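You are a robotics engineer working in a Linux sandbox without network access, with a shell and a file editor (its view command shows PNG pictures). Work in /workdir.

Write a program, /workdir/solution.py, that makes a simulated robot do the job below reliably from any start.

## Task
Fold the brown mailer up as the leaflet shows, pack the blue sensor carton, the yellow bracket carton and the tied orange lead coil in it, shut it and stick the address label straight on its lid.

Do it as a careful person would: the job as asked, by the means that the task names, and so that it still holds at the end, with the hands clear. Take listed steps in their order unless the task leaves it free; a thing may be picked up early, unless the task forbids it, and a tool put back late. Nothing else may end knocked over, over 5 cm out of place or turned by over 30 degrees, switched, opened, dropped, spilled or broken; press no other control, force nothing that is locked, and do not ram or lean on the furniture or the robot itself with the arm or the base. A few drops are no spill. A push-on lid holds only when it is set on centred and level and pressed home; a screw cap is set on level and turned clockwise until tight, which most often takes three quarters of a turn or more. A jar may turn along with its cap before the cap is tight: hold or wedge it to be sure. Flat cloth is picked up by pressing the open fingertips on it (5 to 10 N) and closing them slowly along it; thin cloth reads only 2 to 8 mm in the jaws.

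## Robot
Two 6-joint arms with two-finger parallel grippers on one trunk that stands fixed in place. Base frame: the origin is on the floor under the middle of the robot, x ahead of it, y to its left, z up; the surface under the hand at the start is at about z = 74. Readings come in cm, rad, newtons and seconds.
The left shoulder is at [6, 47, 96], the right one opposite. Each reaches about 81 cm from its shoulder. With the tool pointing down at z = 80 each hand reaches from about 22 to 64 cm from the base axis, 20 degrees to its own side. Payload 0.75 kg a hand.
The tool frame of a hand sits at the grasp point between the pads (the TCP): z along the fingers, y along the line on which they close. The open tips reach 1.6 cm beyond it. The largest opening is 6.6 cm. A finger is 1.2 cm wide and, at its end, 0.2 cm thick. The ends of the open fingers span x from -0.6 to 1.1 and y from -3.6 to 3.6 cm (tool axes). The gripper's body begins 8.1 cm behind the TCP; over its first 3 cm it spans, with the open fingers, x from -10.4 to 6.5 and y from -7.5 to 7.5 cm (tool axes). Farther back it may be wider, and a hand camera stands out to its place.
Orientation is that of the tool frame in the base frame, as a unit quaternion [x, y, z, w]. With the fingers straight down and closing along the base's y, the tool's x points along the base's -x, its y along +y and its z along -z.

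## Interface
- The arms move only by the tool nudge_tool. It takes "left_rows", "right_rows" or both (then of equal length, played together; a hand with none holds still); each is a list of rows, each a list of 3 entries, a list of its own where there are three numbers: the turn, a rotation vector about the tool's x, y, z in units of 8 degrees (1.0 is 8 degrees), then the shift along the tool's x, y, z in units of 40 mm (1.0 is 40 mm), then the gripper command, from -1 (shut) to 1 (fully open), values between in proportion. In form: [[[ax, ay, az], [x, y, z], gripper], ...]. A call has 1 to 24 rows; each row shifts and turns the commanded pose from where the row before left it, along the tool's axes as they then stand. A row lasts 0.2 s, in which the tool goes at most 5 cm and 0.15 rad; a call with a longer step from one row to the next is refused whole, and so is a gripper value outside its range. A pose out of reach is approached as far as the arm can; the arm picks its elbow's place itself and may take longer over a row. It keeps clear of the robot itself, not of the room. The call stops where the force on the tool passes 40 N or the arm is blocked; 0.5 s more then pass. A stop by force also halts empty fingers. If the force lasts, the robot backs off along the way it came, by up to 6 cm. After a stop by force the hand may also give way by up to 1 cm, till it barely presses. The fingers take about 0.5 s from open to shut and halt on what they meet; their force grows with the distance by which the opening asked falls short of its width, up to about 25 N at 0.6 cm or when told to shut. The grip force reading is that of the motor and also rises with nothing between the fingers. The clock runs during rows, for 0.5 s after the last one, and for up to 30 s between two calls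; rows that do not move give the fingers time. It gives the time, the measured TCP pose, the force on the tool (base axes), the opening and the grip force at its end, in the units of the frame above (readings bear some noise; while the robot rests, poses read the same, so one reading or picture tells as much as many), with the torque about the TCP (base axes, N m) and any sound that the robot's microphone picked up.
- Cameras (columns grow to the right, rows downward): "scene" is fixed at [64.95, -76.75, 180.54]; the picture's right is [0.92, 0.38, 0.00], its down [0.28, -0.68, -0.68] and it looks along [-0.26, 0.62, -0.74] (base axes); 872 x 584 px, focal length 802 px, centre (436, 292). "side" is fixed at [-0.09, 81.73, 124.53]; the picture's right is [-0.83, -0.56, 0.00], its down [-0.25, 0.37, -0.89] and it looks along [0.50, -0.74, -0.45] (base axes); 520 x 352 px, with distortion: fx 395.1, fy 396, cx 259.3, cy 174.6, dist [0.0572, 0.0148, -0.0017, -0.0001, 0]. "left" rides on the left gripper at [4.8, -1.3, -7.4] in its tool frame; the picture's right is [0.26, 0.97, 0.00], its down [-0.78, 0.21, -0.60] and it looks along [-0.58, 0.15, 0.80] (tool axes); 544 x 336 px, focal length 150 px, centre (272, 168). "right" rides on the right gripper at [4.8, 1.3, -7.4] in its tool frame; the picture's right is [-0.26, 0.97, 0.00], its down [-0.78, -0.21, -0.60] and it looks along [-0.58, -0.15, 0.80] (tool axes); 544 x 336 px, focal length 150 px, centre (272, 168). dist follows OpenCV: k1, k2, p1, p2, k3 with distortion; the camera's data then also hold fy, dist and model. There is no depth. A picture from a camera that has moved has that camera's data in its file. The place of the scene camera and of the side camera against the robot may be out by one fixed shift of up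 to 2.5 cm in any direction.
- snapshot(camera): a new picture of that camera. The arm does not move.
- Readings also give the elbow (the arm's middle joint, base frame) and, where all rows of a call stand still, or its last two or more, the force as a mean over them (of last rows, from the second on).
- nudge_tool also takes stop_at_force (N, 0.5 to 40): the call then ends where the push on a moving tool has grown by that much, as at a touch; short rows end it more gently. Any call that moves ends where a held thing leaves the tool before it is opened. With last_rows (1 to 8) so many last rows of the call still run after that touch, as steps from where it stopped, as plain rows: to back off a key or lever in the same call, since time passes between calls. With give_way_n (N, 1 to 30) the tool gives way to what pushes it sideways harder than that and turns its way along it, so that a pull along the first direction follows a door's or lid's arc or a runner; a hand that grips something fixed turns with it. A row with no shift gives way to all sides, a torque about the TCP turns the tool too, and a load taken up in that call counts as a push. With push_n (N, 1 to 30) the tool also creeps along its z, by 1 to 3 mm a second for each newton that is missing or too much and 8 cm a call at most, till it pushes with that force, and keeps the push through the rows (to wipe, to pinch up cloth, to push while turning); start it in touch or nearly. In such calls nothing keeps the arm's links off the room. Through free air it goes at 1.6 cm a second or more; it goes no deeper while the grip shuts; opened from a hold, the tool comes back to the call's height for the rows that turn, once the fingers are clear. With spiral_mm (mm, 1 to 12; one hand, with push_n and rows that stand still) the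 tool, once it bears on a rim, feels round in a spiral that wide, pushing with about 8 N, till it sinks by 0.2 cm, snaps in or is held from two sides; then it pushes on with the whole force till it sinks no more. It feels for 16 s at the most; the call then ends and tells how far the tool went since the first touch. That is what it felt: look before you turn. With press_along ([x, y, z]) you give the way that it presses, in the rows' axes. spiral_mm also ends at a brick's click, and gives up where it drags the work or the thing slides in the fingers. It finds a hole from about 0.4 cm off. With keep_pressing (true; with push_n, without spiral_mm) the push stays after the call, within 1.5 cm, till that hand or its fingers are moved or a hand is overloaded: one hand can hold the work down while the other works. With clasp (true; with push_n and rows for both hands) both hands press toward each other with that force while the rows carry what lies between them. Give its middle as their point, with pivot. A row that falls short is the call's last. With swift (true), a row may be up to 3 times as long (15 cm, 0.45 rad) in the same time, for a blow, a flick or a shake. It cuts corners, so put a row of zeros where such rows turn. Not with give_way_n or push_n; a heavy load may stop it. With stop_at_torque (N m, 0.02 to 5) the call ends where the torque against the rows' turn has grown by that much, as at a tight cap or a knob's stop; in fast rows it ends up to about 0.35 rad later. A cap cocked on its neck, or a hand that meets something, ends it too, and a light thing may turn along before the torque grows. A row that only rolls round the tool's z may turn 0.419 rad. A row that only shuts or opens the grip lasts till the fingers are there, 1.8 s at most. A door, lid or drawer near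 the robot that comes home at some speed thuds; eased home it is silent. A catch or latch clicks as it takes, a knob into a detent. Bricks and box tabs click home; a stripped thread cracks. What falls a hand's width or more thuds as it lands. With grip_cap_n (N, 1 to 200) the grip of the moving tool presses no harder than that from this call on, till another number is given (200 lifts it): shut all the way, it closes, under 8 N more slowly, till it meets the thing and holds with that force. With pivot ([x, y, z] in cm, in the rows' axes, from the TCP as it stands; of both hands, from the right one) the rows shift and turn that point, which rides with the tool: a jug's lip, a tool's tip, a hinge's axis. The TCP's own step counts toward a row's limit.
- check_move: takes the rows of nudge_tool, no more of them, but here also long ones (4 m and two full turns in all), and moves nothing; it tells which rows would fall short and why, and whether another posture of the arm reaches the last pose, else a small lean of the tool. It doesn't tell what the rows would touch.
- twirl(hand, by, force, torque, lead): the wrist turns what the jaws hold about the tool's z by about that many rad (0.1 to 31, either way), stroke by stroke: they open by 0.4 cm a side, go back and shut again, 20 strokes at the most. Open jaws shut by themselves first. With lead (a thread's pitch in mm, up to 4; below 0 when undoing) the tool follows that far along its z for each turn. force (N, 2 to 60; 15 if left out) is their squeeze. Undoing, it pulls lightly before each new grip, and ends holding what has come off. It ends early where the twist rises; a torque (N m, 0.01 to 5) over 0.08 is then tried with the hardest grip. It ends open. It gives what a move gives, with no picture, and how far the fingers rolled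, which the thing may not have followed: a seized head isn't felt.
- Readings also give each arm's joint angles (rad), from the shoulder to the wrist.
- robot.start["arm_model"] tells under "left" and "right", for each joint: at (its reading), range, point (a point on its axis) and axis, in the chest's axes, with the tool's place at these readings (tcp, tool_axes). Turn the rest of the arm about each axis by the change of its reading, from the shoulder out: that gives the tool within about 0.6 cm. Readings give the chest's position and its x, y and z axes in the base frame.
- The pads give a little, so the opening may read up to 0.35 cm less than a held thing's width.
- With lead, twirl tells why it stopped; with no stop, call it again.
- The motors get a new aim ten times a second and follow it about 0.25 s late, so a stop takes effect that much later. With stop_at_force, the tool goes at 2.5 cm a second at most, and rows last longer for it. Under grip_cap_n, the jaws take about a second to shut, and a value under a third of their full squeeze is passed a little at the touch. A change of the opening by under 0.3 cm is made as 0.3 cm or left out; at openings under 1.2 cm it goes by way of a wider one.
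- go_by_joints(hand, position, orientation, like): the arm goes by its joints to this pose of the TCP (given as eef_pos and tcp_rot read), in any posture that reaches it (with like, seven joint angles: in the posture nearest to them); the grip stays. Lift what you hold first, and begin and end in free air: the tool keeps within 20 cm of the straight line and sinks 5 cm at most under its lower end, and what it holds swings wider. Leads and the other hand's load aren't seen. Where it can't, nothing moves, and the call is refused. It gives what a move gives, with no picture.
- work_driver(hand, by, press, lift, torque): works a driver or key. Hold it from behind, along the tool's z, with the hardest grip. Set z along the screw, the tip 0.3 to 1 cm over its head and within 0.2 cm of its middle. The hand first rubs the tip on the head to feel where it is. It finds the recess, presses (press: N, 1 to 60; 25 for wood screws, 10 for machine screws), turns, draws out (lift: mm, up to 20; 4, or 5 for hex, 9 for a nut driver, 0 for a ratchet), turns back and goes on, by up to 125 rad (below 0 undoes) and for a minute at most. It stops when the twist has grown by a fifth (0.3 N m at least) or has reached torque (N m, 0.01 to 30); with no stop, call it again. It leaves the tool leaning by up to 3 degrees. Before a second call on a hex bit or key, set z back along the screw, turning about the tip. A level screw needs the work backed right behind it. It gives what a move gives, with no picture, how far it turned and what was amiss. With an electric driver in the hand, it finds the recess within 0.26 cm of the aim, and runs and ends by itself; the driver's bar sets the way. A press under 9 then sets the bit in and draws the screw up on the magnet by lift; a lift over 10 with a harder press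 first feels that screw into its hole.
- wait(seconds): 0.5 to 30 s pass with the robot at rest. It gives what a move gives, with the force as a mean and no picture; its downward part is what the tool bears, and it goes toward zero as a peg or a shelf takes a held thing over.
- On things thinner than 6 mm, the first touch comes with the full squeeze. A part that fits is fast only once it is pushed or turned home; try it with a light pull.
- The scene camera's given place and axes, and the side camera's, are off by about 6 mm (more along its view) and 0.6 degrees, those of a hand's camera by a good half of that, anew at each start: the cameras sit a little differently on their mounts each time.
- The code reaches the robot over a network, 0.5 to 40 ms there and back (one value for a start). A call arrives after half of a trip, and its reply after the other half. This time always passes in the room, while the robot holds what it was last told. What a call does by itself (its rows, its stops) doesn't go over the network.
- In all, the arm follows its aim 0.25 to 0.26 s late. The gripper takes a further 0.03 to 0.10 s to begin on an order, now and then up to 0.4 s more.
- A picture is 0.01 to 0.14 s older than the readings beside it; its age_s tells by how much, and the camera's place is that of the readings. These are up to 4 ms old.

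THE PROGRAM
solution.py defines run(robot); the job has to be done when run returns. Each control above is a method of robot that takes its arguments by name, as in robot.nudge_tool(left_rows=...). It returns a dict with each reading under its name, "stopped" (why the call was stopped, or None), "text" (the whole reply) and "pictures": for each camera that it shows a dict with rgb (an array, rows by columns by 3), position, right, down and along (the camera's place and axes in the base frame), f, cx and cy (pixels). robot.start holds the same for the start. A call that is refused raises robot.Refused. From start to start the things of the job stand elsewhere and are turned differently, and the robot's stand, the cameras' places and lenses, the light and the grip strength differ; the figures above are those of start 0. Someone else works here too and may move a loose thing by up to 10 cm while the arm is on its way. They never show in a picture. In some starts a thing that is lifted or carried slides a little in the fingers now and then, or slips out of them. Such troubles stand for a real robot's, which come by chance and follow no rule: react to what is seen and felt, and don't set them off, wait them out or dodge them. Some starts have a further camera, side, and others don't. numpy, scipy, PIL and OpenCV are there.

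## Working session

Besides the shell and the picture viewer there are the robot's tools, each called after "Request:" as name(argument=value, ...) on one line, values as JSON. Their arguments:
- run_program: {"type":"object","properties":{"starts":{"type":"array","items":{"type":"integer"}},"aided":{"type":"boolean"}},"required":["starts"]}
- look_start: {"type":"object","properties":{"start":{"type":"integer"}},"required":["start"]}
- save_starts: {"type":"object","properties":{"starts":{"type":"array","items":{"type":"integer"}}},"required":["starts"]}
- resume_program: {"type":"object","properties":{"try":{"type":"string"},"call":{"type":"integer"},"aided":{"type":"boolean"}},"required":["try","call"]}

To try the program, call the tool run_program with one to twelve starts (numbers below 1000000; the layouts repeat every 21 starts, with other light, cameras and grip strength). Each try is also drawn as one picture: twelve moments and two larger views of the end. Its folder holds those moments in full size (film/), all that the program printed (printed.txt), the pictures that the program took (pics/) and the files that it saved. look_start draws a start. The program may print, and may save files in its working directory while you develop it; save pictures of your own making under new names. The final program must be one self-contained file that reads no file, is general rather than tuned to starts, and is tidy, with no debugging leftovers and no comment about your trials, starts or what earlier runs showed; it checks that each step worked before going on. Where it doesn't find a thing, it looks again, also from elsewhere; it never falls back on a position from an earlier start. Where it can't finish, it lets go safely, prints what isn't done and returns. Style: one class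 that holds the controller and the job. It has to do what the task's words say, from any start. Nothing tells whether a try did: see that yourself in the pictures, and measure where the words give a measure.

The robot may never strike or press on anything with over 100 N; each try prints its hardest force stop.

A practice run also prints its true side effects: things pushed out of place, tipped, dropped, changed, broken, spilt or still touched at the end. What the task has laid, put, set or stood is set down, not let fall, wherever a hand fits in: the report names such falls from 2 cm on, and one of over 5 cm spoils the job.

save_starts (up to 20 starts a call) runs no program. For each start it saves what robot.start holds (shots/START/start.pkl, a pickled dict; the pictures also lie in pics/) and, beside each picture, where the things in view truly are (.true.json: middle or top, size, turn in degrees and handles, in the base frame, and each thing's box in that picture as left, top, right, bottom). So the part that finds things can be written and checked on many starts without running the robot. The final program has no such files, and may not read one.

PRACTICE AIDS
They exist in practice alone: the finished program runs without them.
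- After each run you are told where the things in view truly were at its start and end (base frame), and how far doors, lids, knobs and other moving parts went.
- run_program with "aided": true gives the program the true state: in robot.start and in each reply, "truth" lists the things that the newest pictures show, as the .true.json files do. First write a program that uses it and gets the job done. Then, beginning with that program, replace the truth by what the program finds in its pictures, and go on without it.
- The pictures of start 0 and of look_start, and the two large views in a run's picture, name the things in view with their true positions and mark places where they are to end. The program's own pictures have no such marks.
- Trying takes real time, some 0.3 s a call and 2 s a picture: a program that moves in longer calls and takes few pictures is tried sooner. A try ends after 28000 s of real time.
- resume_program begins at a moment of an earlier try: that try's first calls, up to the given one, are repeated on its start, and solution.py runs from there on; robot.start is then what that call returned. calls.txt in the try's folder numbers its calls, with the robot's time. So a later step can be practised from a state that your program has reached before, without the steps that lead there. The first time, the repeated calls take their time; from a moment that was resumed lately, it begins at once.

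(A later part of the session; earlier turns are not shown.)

View /workdir/v/m0.png

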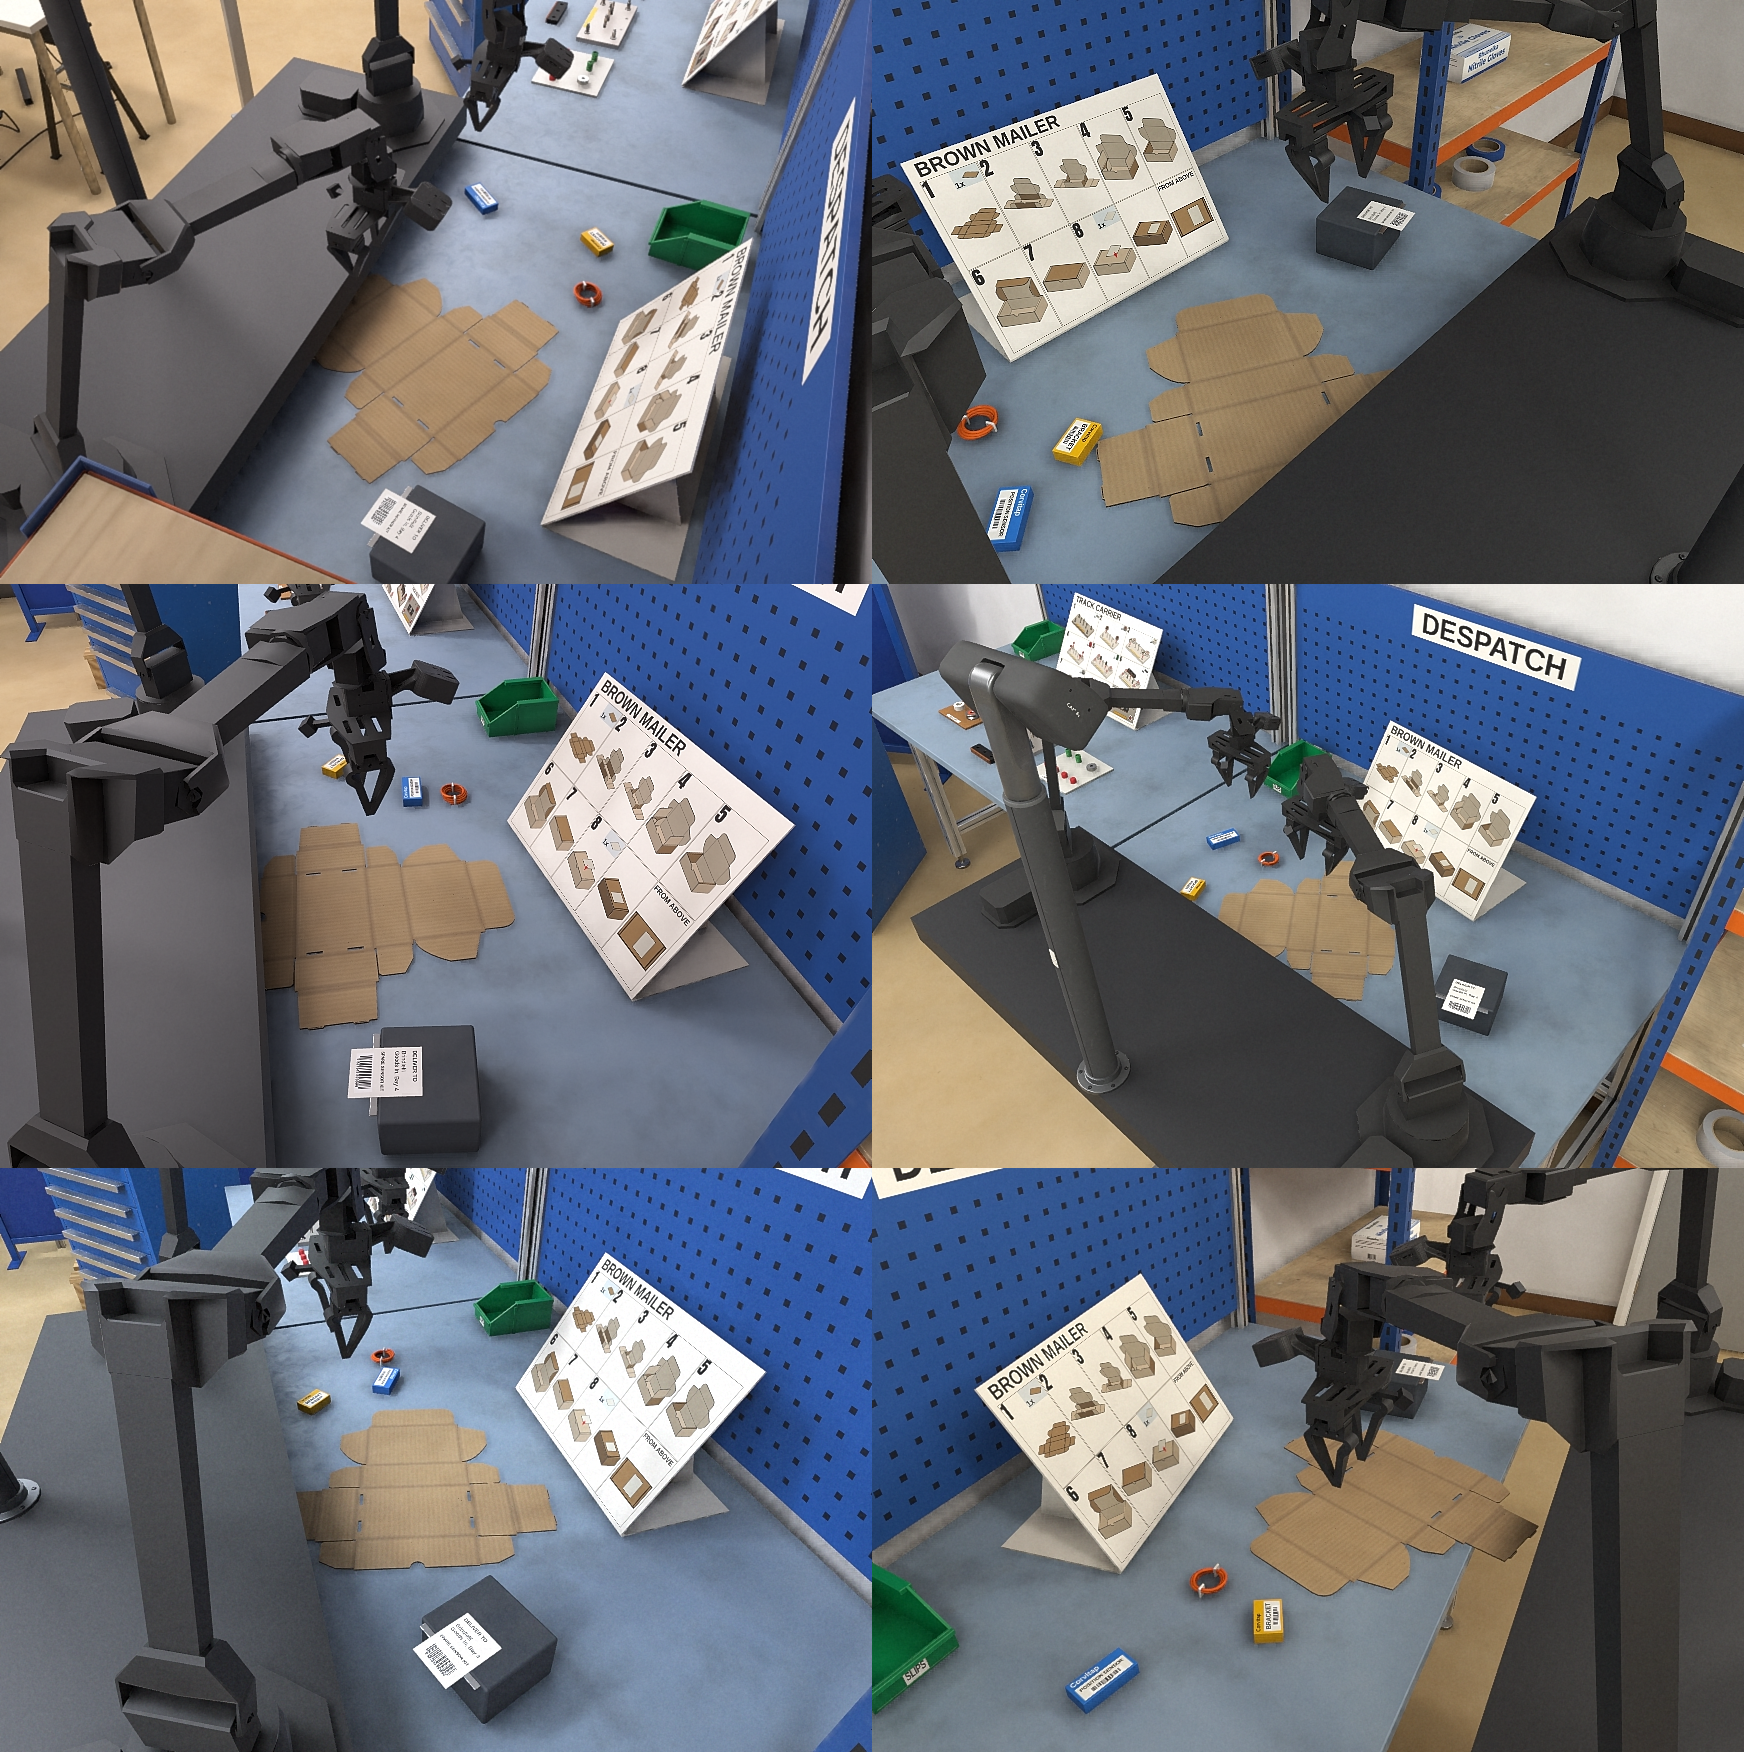

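View /workdir/v/m6.png

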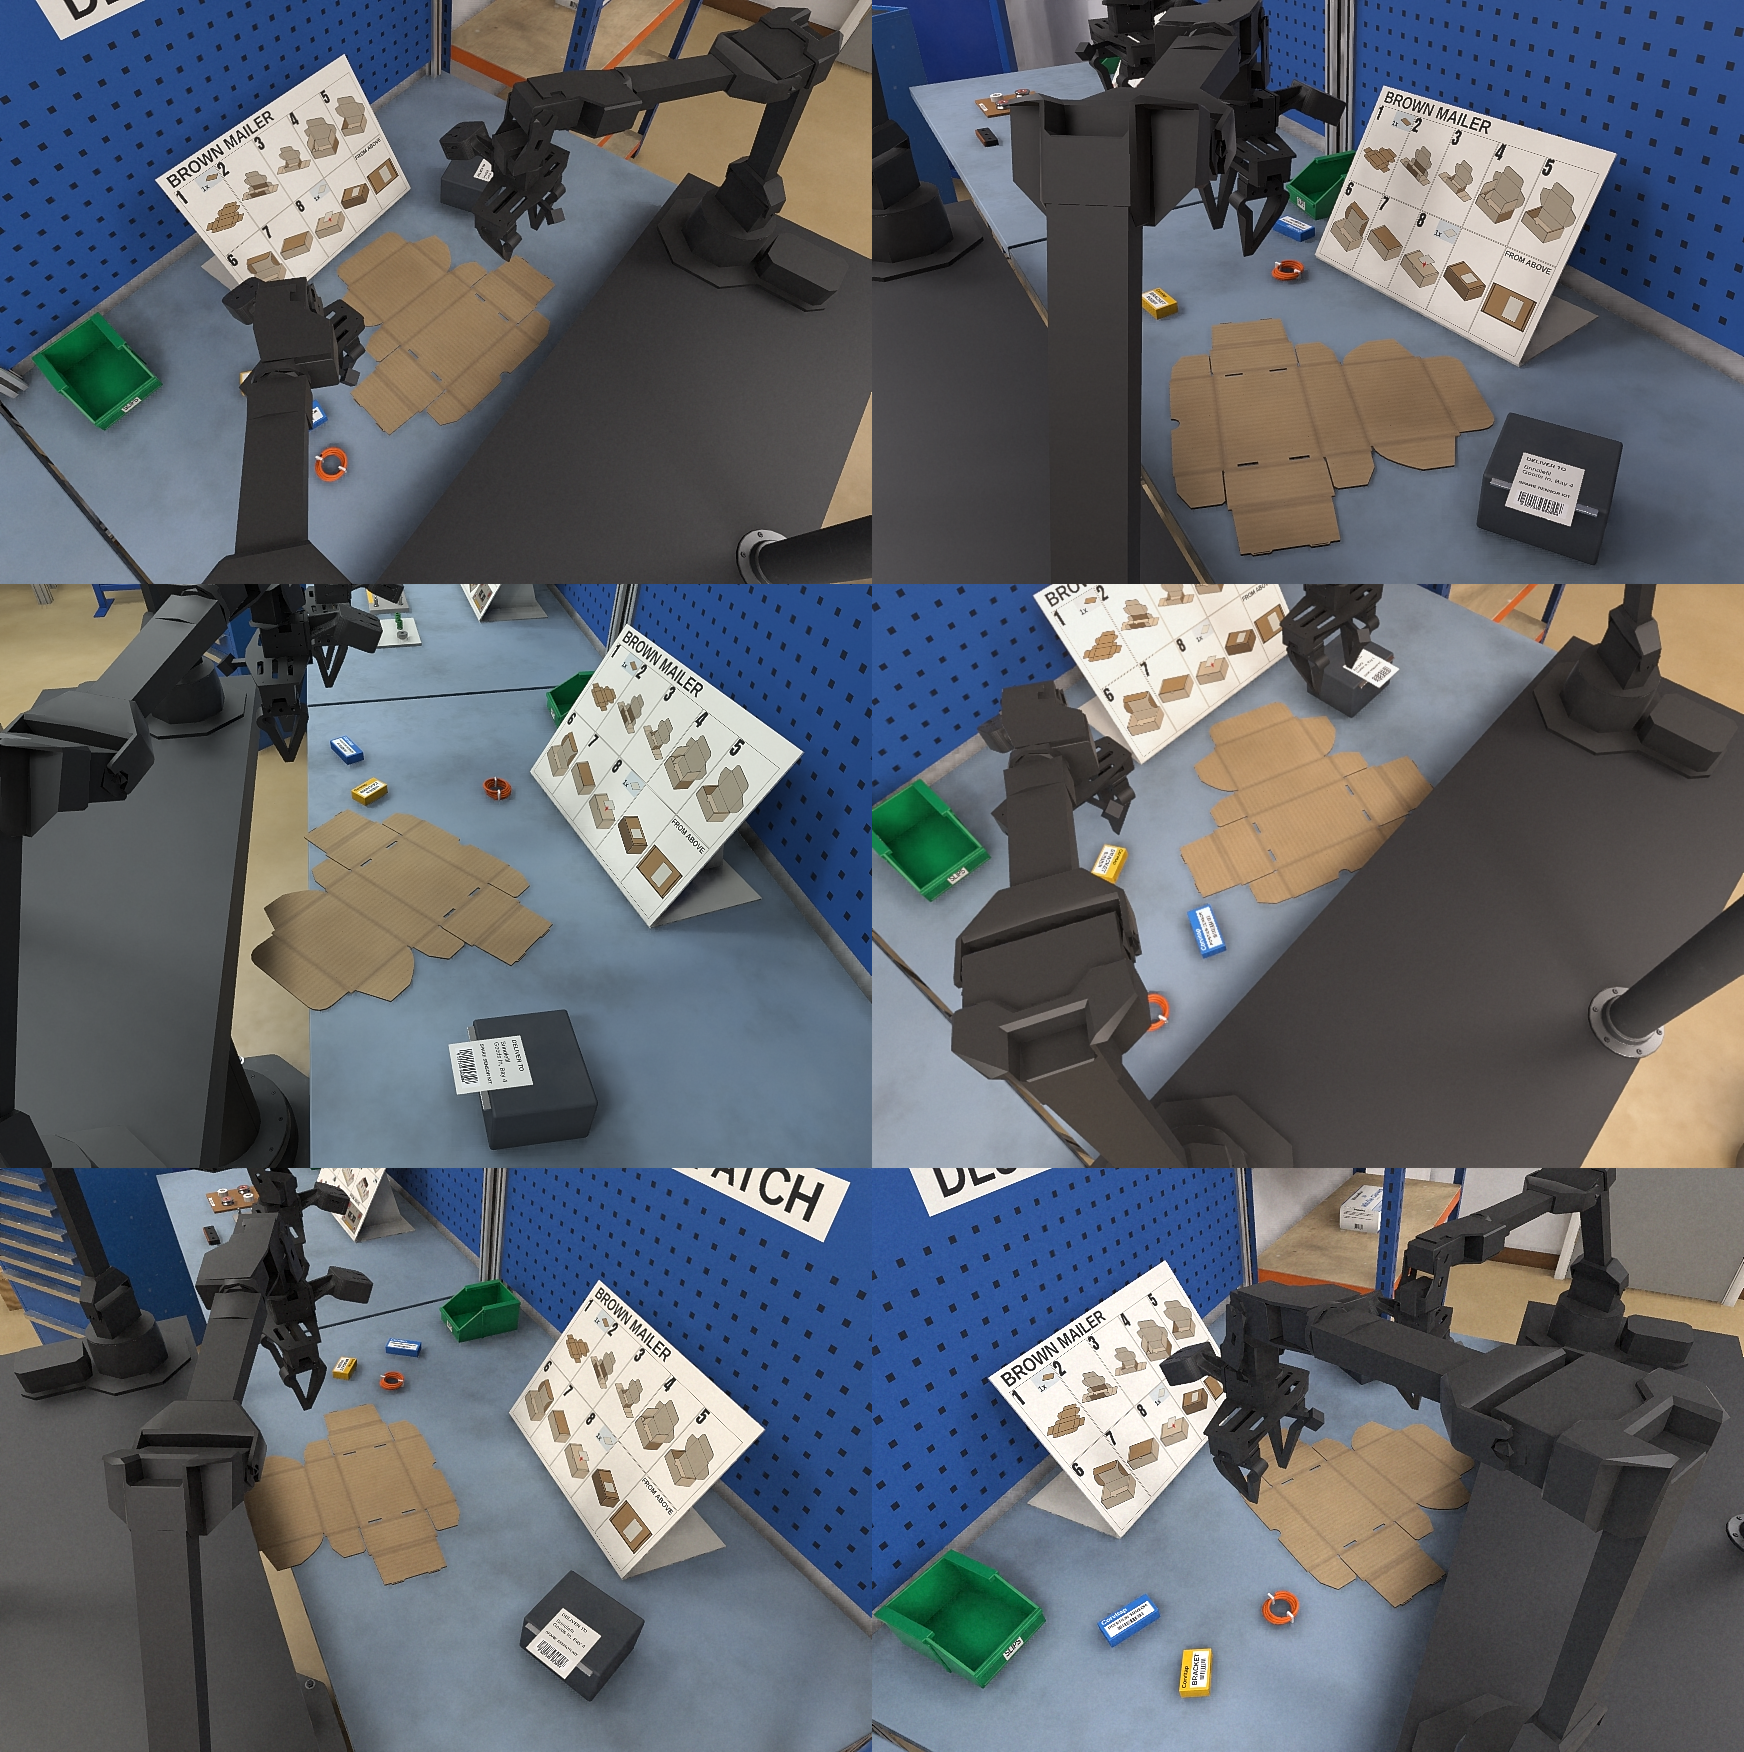

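View /workdir/v/m12.png

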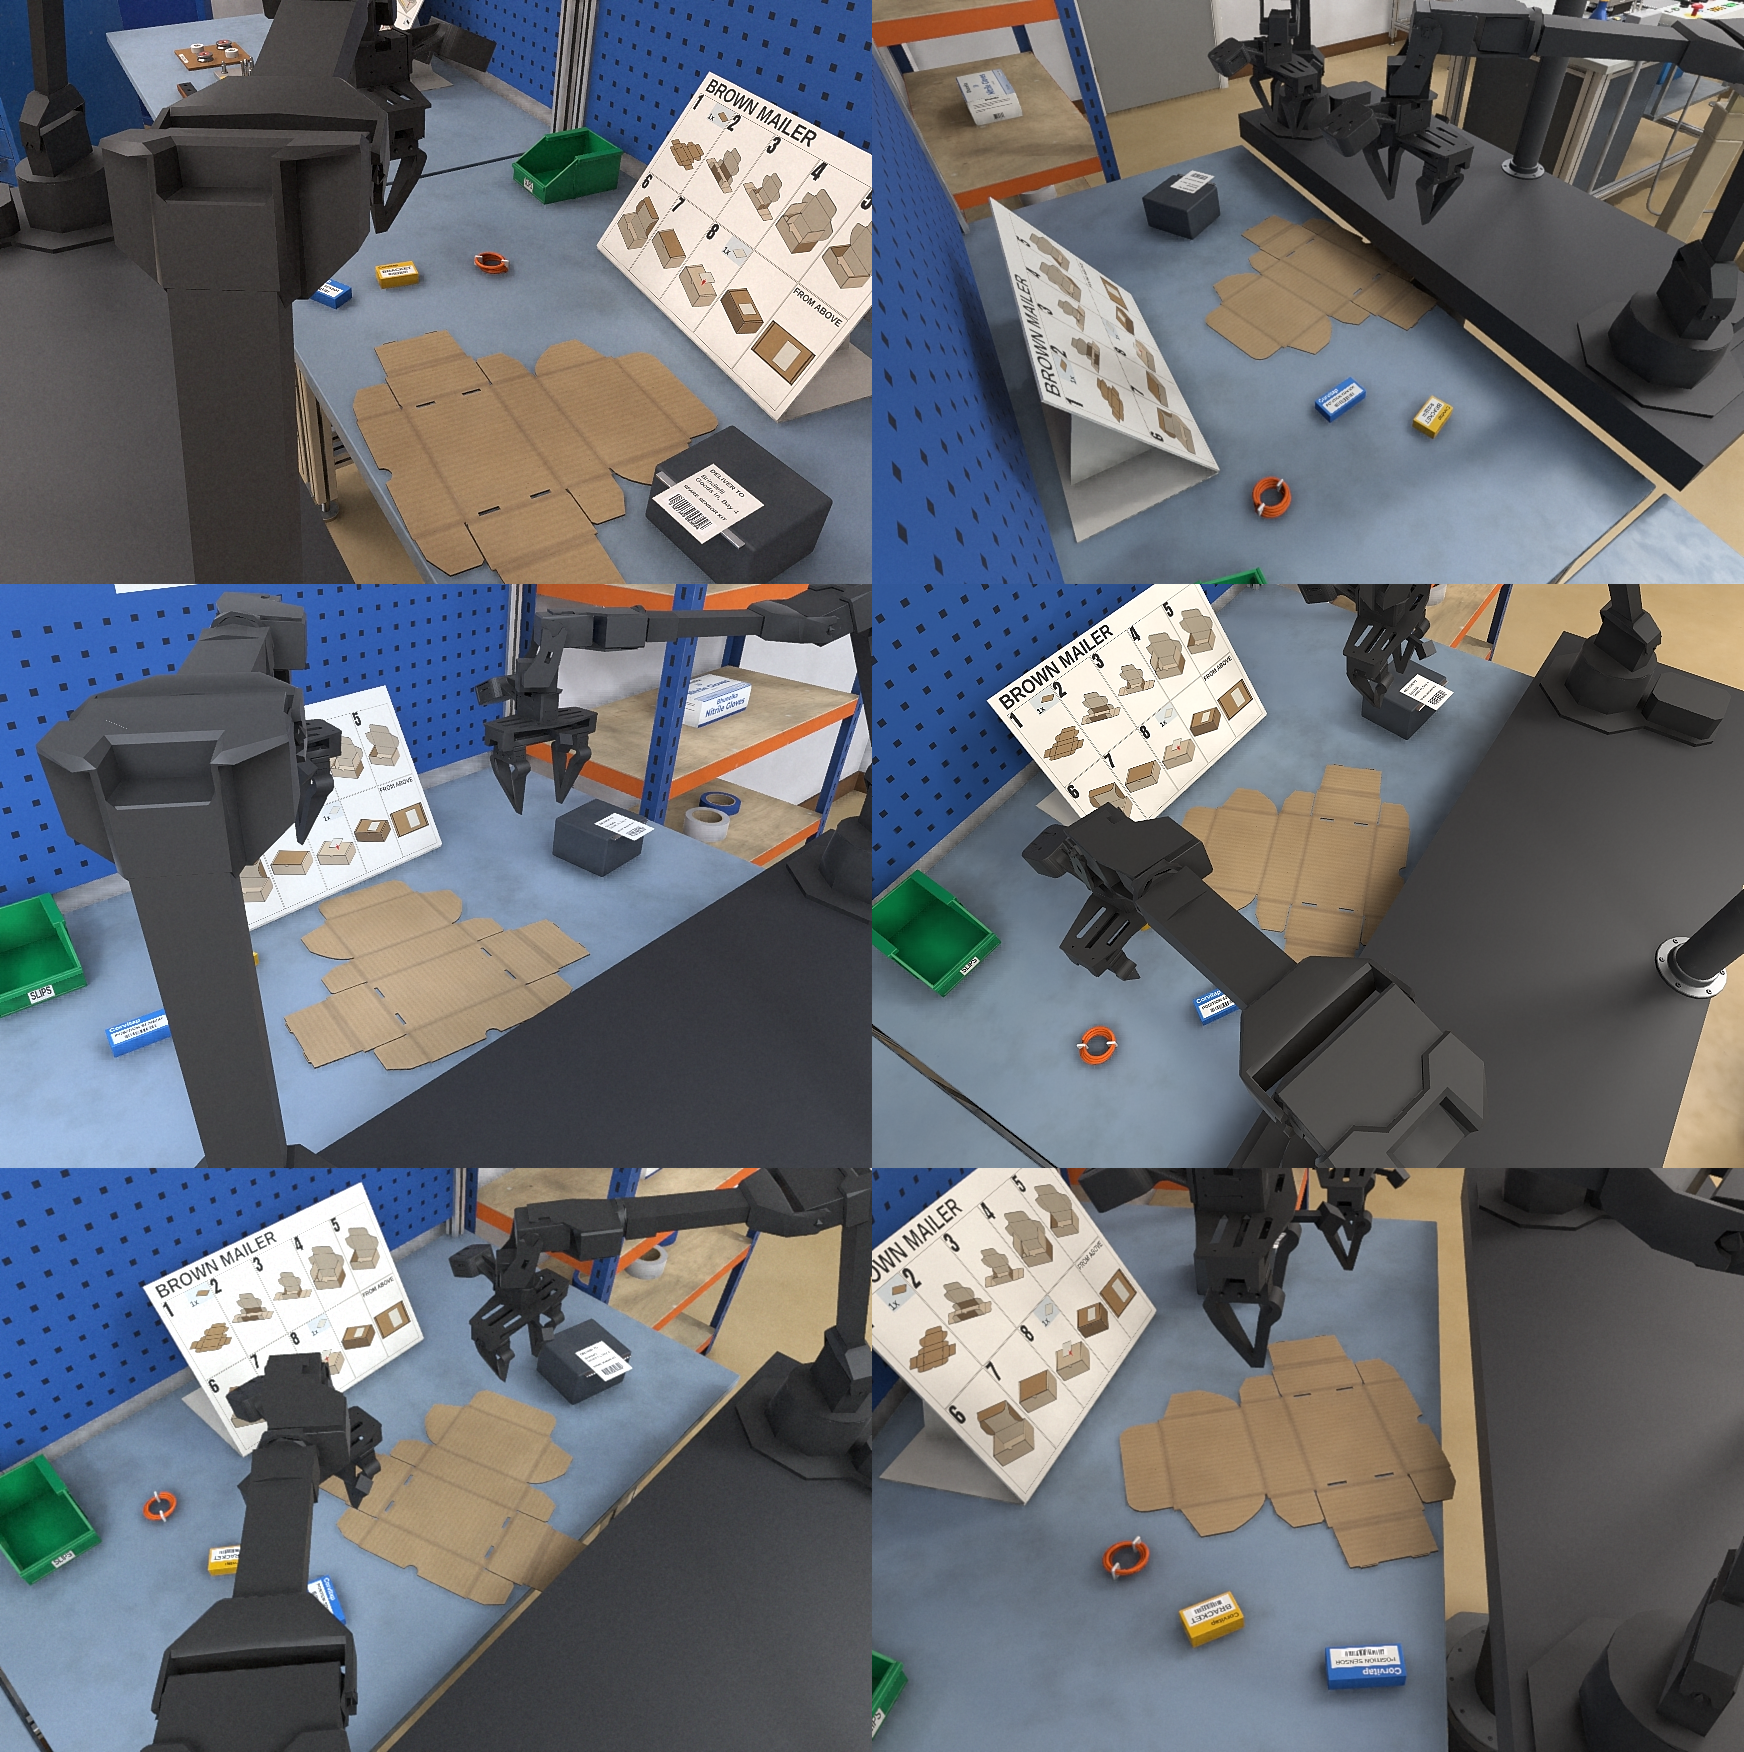

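```bash
cd /workdir; cat > t.py <<'E'
import cv2,numpy as np
im=cv2.imread('shots/1/pics/000_scene.png')
src=np.float32([[28,162],[285,73],[356,240],[138,360]])
W,H=1400,1000
M=cv2.getPerspectiveTransform(src,np.float32([[0,0],[W,0],[W,H],[0,H]]))
cv2.imwrite('v/leaf.png',cv2.warpPerspective(im,M,(W,H),flags=cv2.INTER_CUBIC))
E
python3 t.py; python3 - <<'E'
import json,glob
th={}
for s in (2,12,17):
  th={}
  for f in glob.glob(f'/workdir/shots/{s}/pics/*.true.json'):
    for t in json.load(open(f))['things']: th.setdefault(t['name'],t)
  print(s,list(th))
E
```

```text
2 ['brown mailer', 'blue sensor carton', 'brown mailer inside', 'yellow bracket carton', 'tied orange lead coil', 'address label', 'brown mailer right back ear', 'brown mailer right outer wall', 'brown mailer back wall', 'brown mailer right wall top', 'brown mailer right lid wing', 'brown mailer right inner wall', 'brown mailer lid', 'brown mailer right front ear', 'brown mailer left inner wall', 'brown mailer front wall']
12 ['brown mailer', 'blue sensor carton', 'brown mailer inside', 'yellow bracket carton', 'tied orange lead coil', 'address label', 'brown mailer left inner wall', 'brown mailer left wall top', 'brown mailer left outer wall', 'brown mailer left front ear', 'brown mailer left back ear', 'brown mailer front wall', 'brown mailer right front ear', 'brown mailer right outer wall', 'brown mailer left lid wing', 'brown mailer right wall top']
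17 ['brown mailer', 'blue sensor carton', 'brown mailer inside', 'yellow bracket carton', 'tied orange lead coil', 'address label', 'brown mailer right outer wall', 'brown mailer front wall', 'brown mailer right front ear', 'brown mailer back wall', 'brown mailer right wall top', 'brown mailer right back ear', 'brown mailer right inner wall', 'brown mailer left outer wall', 'brown mailer left front ear', 'brown mailer lid']
```

View /workdir/v/leaf.png

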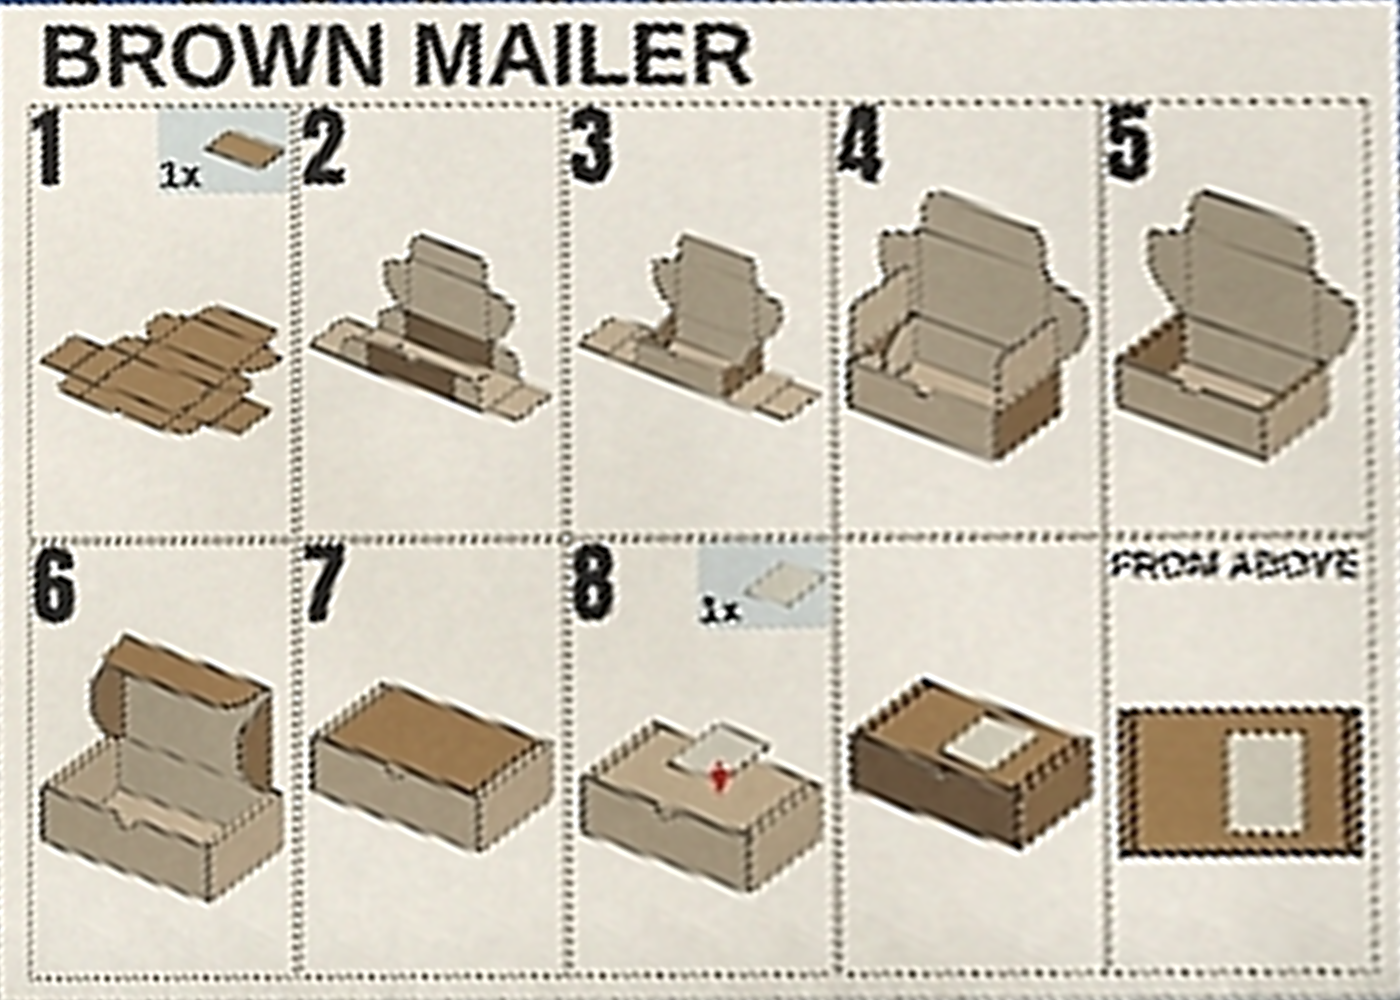

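```bash
cd /workdir; pip list 2>/dev/null | head -40; which gcc g++; cat > geo.py <<'E'
import json,glob,numpy as np,collections
acc=collections.defaultdict(list)
for s in range(21):
    th={}
    for f in glob.glob(f'/workdir/shots/{s}/pics/*.true.json'):
        for t in json.load(open(f))['things']: th.setdefault(t['name'],t)
    m=th['brown mailer'];c=np.array(m['centre'][:2]);a=np.radians(m['yaw'])
    R=np.array([[np.cos(a),np.sin(a)],[-np.sin(a),np.cos(a)]])
    for n,t in th.items():
        if 'pivot' in t:
            acc[n].append(np.r_[R@(t['centre'][:2]-c),R@(t['pivot'][:2]-c),R@(t['handles'][0][:2]-c) if 'handles' in t else [0,0]])
for n in sorted(acc): print(n[13:],len(acc[n]),np.round(np.mean(acc[n],0),2))
E
python3 geo.py
cat > t.py <<'E'
import cv2,numpy as np,pickle,json
def rect(s,cam='scene',ppc=22):
    d=pickle.load(open(f'shots/{s}/start.pkl','rb'));p=d['pictures'][cam]
    m=json.load(open(f'shots/{s}/pics/000_scene.true.json'))['things'][0]
    a=np.radians(m['yaw']);c=m['centre']
    u,v=np.meshgrid(np.arange(-25,25,1/ppc),np.arange(30,-14,-1/ppc))
    P=np.stack([c[0]+u*np.cos(a)-v*np.sin(a),c[1]+u*np.sin(a)+v*np.cos(a),u*0+74.3],-1)-p['position']
    z=P@p['along']
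    x=P@p['right']/z*p['f']+p['cx'];y=P@p['down']/z*p['f']+p['cy']
    return cv2.remap(p['rgb'][...,::-1].copy(),x.astype('f4')-.5,y.astype('f4')-.5,cv2.INTER_CUBIC)
cv2.imwrite('v/r.png',rect(7))
E
python3 t.py
```

```text
back wall 19 [ 0.01  8.56 -0.    5.65  0.    0.  ]
front wall 17 [ 0.01 -8.52  0.   -5.66  0.    0.  ]
left back ear 13 [-11.48   8.42  -8.99   8.63 -13.44   8.02]
left front ear 8 [-11.47  -8.45  -8.97  -8.65 -13.42  -8.05]
left inner wall 12 [-1.866e+01 -2.000e-02 -1.581e+01 -2.000e-02 -2.076e+01 -2.000e-02]
left lid wing 12 [-10.32  17.04  -8.19  16.78 -12.3   18.21]
left outer wall 11 [-1.225e+01  0.000e+00 -9.310e+00  1.000e-02  0.000e+00  0.000e+00]
left wall top 11 [-1.548e+01 -1.000e-02 -1.512e+01 -0.000e+00  0.000e+00  0.000e+00]
lid 16 [-2.000e-02  1.695e+01 -1.000e-02  1.145e+01  0.000e+00  0.000e+00]
right back ear 15 [11.49  8.41  8.99  8.62 13.44  8.03]
right front ear 14 [11.47 -8.41  8.97 -8.6  13.43 -8.01]
right inner wall 12 [ 1.866e+01  2.000e-02  1.581e+01  1.000e-02  2.073e+01 -0.000e+00]
right lid wing 10 [10.33 17.05  8.2  16.8  12.3  18.23]
right outer wall 16 [1.225e+01 0.000e+00 9.340e+00 1.000e-02 0.000e+00 0.000e+00]
right wall top 16 [1.548e+01 1.000e-02 1.514e+01 0.000e+00 0.000e+00 0.000e+00]
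tuck flap 8 [2.000e-02 2.497e+01 2.000e-02 2.242e+01 0.000e+00 2.673e+01]which: no gcc in (/usr/local/sbin:/usr/local/bin:/usr/sbin:/usr/bin:/sbin:/bin)
which: no g++ in (/usr/local/sbin:/usr/local/bin:/usr/sbin:/usr/bin:/sbin:/bin)
```

View /workdir/v/r.png

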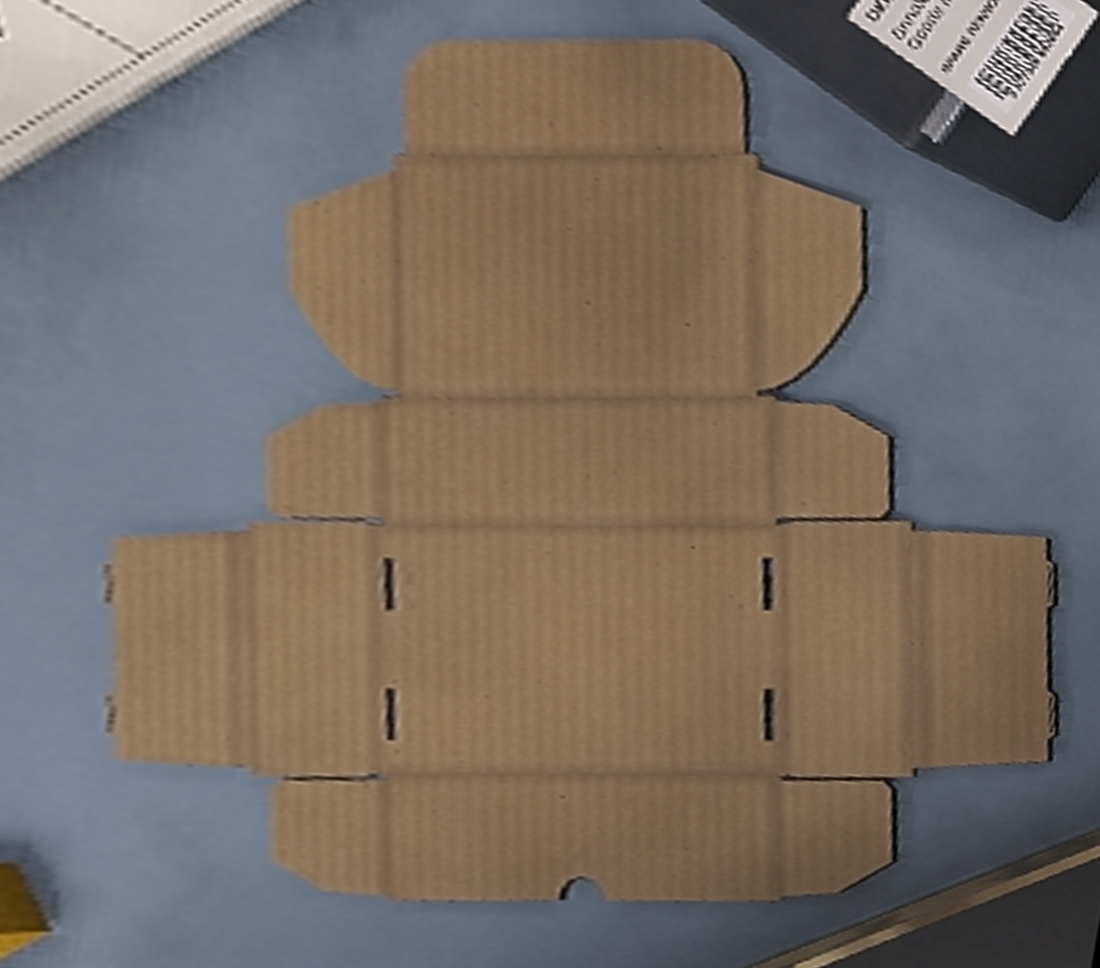

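```bash
mkdir -p /workdir/dev; cd /workdir/dev; cat > base0.py <<'E'
import numpy as np, cv2, pickle, time
from scipy.spatial.transform import Rotation as Rot
np.set_printoptions(precision=2,suppress=True,linewidth=160)
def unit(v):
    v=np.asarray(v,float);return v/np.linalg.norm(v)
def frame(z,y):
    z=unit(z);y=unit(np.asarray(y,float)-z*np.dot(y,z));return np.column_stack([np.cross(y,z),y,z])
class B:
    def __init__(s,robot):
        s.r=robot;s.last=robot.start;s.cmd={};s.g={'left':1.,'right':1.}
        for h in s.g: s.cmd[h]=s.pose(h)
    def pose(s,h):
        return np.array(s.last[h+'_eef_pos'],float),Rot.from_quat(s.last[h+'_tcp_rot']).as_matrix()
    def rows(s,h,poses,grips):
        p,R=s.cmd[h];out=[]
        for (q,Q),g in zip(poses,grips):
            out.append([list(Rot.from_matrix(R.T@Q).as_rotvec()/np.radians(8)),list(R.T@(q-p)/4),float(g)])
            p,R=q,Q
        return out
    def lin(s,h,p,R,n):
        p0,R0=s.cmd[h];rv=Rot.from_matrix(R0.T@R).as_rotvec()
        return [(p0+(p-p0)*t,R0@Rot.from_rotvec(rv*t).as_matrix()) for t in np.arange(1,n+1)/n]
    def go(s,step=3.0,n=None,hold=0,tag='',**kw):
        tg={h:kw.pop(h) for h in('left','right') if h in kw};N=n or 1
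        for h,t in tg.items():
            p0,R0=s.cmd[h];t=list(t)+[None]*(3-len(t))
            t[0]=p0 if t[0] is None else np.array(t[0],float)
            if t[1] is None:t[1]=R0
            if t[2] is not None:s.g[h]=t[2]
            tg[h]=t
            N=max(N,int(np.ceil(np.linalg.norm(t[0]-p0)/step)),int(np.ceil(Rot.from_matrix(R0.T@t[1]).magnitude()/.14)))
        return s.play({h:s.lin(h,t[0],t[1],N)+[(t[0],t[1])]*hold for h,t in tg.items()},tag=tag,**kw)
    def play(s,paths,tag='',**kw):
        N=len(next(iter(paths.values())))
        for i in range(0,N,24):
            a={h+'_rows':s.rows(h,P[i:i+24],[s.g[h]]*24) for h,P in paths.items()}
            s.last=s.r.nudge_tool(**a,**kw)
            for h,P in paths.items(): s.cmd[h]=P[i:i+24][-1]
            if s.last['stopped']: break
        s.rep(paths,tag);return s.last
    def rep(s,hs,tag):
        for h in hs:
            p,R=s.pose(h);c,C=s.cmd[h]
            print(f"{tag:10s} t={s.last['time']:.1f} {h} p{p} err{p-c} rerr{np.degrees(Rot.from_matrix(R@C.T).as_rotvec())} F{np.array(s.last[h+'_force'])} gap {s.last[h+'_finger_gap']} stop={s.last['stopped']}")
E
cat > e1.py <<'E'
def run(robot):
    b=B(robot)
    D=frame([0,0,-1],[0,1,0])
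    r=b.go(right=([30,-12,88],D),tag='a')
    print(r['text']);print(r.keys(),list(r['pictures']))
    print({k:v for k,v in r.get('truth',{}).items()} if isinstance(r.get('truth'),dict) else r.get('truth'))
    for i in range(3): b.go(right=(None,),n=2,tag='zero')
    for i in range(4): b.go(right=(b.cmd['right'][0]+[0.2,0,0],),tag='small')
    for i in range(4): b.go(right=(b.cmd['right'][0]+[0,0,0.2],),tag='smallz')
    r=robot.snapshot(camera='right');print(r['text'],r.keys())
    b.go(right=([30,-3,82],D,-1),hold=2,tag='b')
    robot.snapshot(camera='right');robot.snapshot(camera='scene')
    r=b.go(right=([30,-3,73],D,-1),step=.5,stop_at_force=4,tag='touch');print(r['text'])
    for i in range(2): b.go(right=(None,),n=2,tag='zero')
    for i in range(4): b.go(right=(b.cmd['right'][0]+[0,0,-0.3],),hold=2,tag='press')
    robot.snapshot(camera='right');robot.snapshot(camera='scene')
    b.go(right=(b.cmd['right'][0]+[5,0,0],),step=.5,tag='drag')
    robot.snapshot(camera='scene')
    b.go(right=(b.cmd['right'][0]+[0,0,8],),tag='up')
    print(robot.check_move(right_rows=[[[0,0,0],[-5,5,0],1]])['text'])
E
cat base0.py e1.py > ../solution.py
```

```text
(no output)
```

Request:
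run_program(starts=[2], aided=true)

```text
start 2: the program ran to its end; ended at 26 s after 29 calls; force stops 0; side effects: none; picture: runs/003_start2/film.png
truly, at the start (base frame, cm): brown mailer middle [28.4, -0.5, 74.1], turned -95.0 degrees; blue sensor carton middle [46.9, 26.8, 74.9], turned 80.0 degrees; brown mailer inside top [28.8, -0.5, 74.3], turned -95.0 degrees; yellow bracket carton middle [34.3, 39.0, 74.9], turned -135.0 degrees; tied orange lead coil middle [54.5, 24.2, 74.8], turned -119.0 degrees; address label middle [30.8, -34.5, 81.5], turned -102.0 degrees; brown mailer right back ear middle [35.7, -12.7, 74.1], turned to 0.0 degrees (shut 90.0, open 0.0); brown mailer right outer wall middle [27.3, -12.7, 74.1], turned to -0.0 degrees (shut 90.0, open 0.0); brown mailer back wall middle [36.9, -1.2, 74.1], turned to -0.0 degrees (shut 90.0, open 0.0); brown mailer right wall top middle [27.0, -15.9, 74.1], turned to 0.0 degrees (shut 90.0, open 0.0); brown mailer right lid wing middle [44.4, -12.3, 74.1], turned to 0.0 degrees (shut 90.0, open 0.0); brown mailer right inner wall middle [26.7, -19.1, 74.1], turned to 0.0 degrees (shut 90.0, open 0.0); brown mailer lid middle [45.3, -2.0, 74.1], turned to -0.0 degrees (shut 90.0, open 0.0); brown mailer right front ear middle [19.0, -11.1, 74.1], turned to -0.0 degrees (shut 90.0, open 0.0); brown mailer left inner wall middle [30.1, 18.1, 74.1], turned to 0.0 degrees (shut 90.0, open 0.0); brown mailer front wall middle [19.9, 0.3, 74.1], turned to 0.0 degrees (shut 90.0, open 0.0)
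truly, at the end (base frame, cm): brown mailer middle [32.0, 0.4, 74.2], turned -94.0 degrees; blue sensor carton middle [46.9, 26.8, 74.9], turned 80.0 degrees; brown mailer inside top [32.4, 0.4, 74.3], turned -94.0 degrees; yellow bracket carton middle [34.3, 39.0, 74.9], turned -135.0 degrees; tied orange lead coil middle [54.5, 24.2, 74.8], turned -119.0 degrees; address label middle [30.8, -34.5, 81.5], turned -102.0 degrees; brown mailer back wall middle [40.6, -0.2, 74.1], turned to 0.0 degrees (shut 90.0, open 0.0); brown mailer right outer wall middle [31.2, -11.8, 74.2], turned to 0.0 degrees (shut 90.0, open 0.0); brown mailer right back ear middle [39.6, -11.6, 74.2], turned to 0.0 degrees (shut 90.0, open 0.0); brown mailer front wall middle [23.5, 1.0, 74.2], turned to 0.1 degrees (shut 90.0, open 0.0); brown mailer right wall top middle [31.0, -15.0, 74.2], turned to -0.0 degrees (shut 90.0, open 0.0); brown mailer right front ear middle [22.8, -10.4, 74.2], turned to 0.0 degrees (shut 90.0, open 0.0); brown mailer lid middle [49.0, -0.7, 74.2], turned to 0.0 degrees (shut 90.0, open 0.0); brown mailer right inner wall middle [30.7, -18.2, 74.2], turned to -0.0 degrees (shut 90.0, open 0.0); brown mailer left back ear middle [41.2, 11.3, 74.2], turned to 0.1 degrees (shut 90.0, open 0.0); brown mailer left outer wall middle [32.9, 12.7, 74.2], turned to 0.0 degrees (shut 90.0, open 0.0)
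truly, parts that move: brown mailer right back ear turns from 90 (shut) to 0 (open) degrees: 0 at the start, 0 to 0 on the way, 0 at the end; brown mailer right outer wall turns from 90 (shut) to 0 (open) degrees: -0 at the start, -0 to 0.1 on the way, 0 at the end; brown mailer back wall turns from 90 (shut) to 0 (open) degrees: -0 at the start, -0 to -0 on the way, 0 at the end; brown mailer right wall top turns from 90 (shut) to 0 (open) degrees: 0 at the start, 0 to 0 on the way, -0 at the end; brown mailer right lid wing turns from 90 (shut) to 0 (open) degrees: 0 at the start, 0 to 0 on the way, 0 at the end; brown mailer right inner wall turns from 90 (shut) to 0 (open) degrees: 0 at the start, 0 to 0 on the way, -0 at the end; brown mailer lid turns from 90 (shut) to 0 (open) degrees: -0 at the start, -0 to -0 on the way, 0 at the end; brown mailer right front ear turns from 90 (shut) to 0 (open) degrees: -0 at the start, -0 to -0 on the way, 0 at the end
          t=12.1 right p[30.13 -3.34 82.02] err[ 0.13 -0.34  0.02] rerr[ 0.11 -0.46 -0.11] F[-1.9 -4.7  0.3] gap 0.0 stop=None
touch      t=15.8 right p[30.37 -2.89 75.93] err[0.37 0.11 2.93] rerr[ 0.11 -0.46 -0.11] F[-0.4  0.1  1.6] gap 0.0 stop=stopped in row 15 (right hand): the force on the tool changed by as much as was asked; the commanded pose now lies on the row's line, as far along as the tool got
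time: 15.8
left_eef_pos: [32.51, 26.42, 105.32]
left_tcp_rot: [0.0, 1.0, 0.006, -0.008]
left_force: [0.1, -0.2, -0.2]
left_ft_torque: [-0.01, -0.01, 0.02]
left_finger_gap: 6.6
left_finger_force: 0.2
left_joint angles: [0.66, -0.065, 0.0, 1.67, 0.0, 1.557, 0.66]
left_elbow: [9.19, 44.61, 126.3]
right_eef_pos: [30.37, -2.89, 75.93]
right_tcp_rot: [0.001, 1.0, 0.001, 0.004]
right_force: [-0.4, 0.1, 1.6]
right_ft_torque: [0.04, -0.06, 0.02]
right_finger_gap: 0.0
right_finger_force: 21.0
right_joint angles: [1.068, 0.791, 0.0, 1.379, -0.005, 0.965, 1.072]
right_elbow: [18.29, -24.6, 112.8]
right joints allow a turn about the tool's z of: [1.92, -4.014]
chest position: [-0.0, 0.02, 96.0]
chest axes: [[1.0, 0.0, 0.0], [0.0, 1.0, 0.0], [0.0, 0.0, 1.0]]
stopped in row 15 (right hand): the force on the tool changed by as much as was asked; the commanded pose now lies on the row's line, as far along as the tool got
zero       t=16.7 right p[30.35 -2.92 75.94] err[0.35 0.08 2.94] rerr[ 0.11 -0.46 -0.11] F[ 0.3 -0.1  0.5] gap 0.0 stop=None
zero       t=17.6 right p[30.34 -2.92 75.94] err[0.34 0.08 2.94] rerr[ 0.   -0.46 -0.11] F[ 0.3  0.1 -0.2] gap 0.0 stop=None
press      t=18.8 right p[30.35 -2.89 75.93] err[0.35 0.11 3.23] rerr[ 0.11 -0.46 -0.11] F[-0.4 -0.2  0.5] gap 0.0 stop=None
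press      t=19.9 right p[30.37 -2.86 75.92] err[0.37 0.14 3.52] rerr[ 0.23 -0.46 -0.11] F[-1.4 -1.9  5.3] gap 0.0 stop=None
press      t=21.1 right p[30.39 -2.82 75.94] err[0.39 0.18 3.84] rerr[ 0.23 -0.46 -0.11] F[-2.9 -4.6  8.2] gap 0.0 stop=None
press      t=22.2 right p[30.41 -2.79 75.93] err[0.41 0.21 4.13] rerr[ 0.23 -0.57 -0.11] F[-3.3 -5.7 11.6] gap 0.0 stop=None
drag       t=24.8 right p[34.1  -1.93 75.94] err[-0.9   1.07  4.14] rerr[ 1.03 -0.34  0.69] F[-4.6 -3.8  8.5] gap 0.0 stop=None
up         t=26.0 right p[34.59 -3.19 81.66] err[-0.41 -0.19  1.86] rerr[-1.15  0.57 -0.23] F[ 1.3  0.8 -2.7] gap 0.0 stop=None
right hand would fall short: row 1 (row 1: joint 2 at its end (1 is at the shoulder); short by 20.8 cm and 0.0 rad; no clear posture reaches the last pose from here)
```

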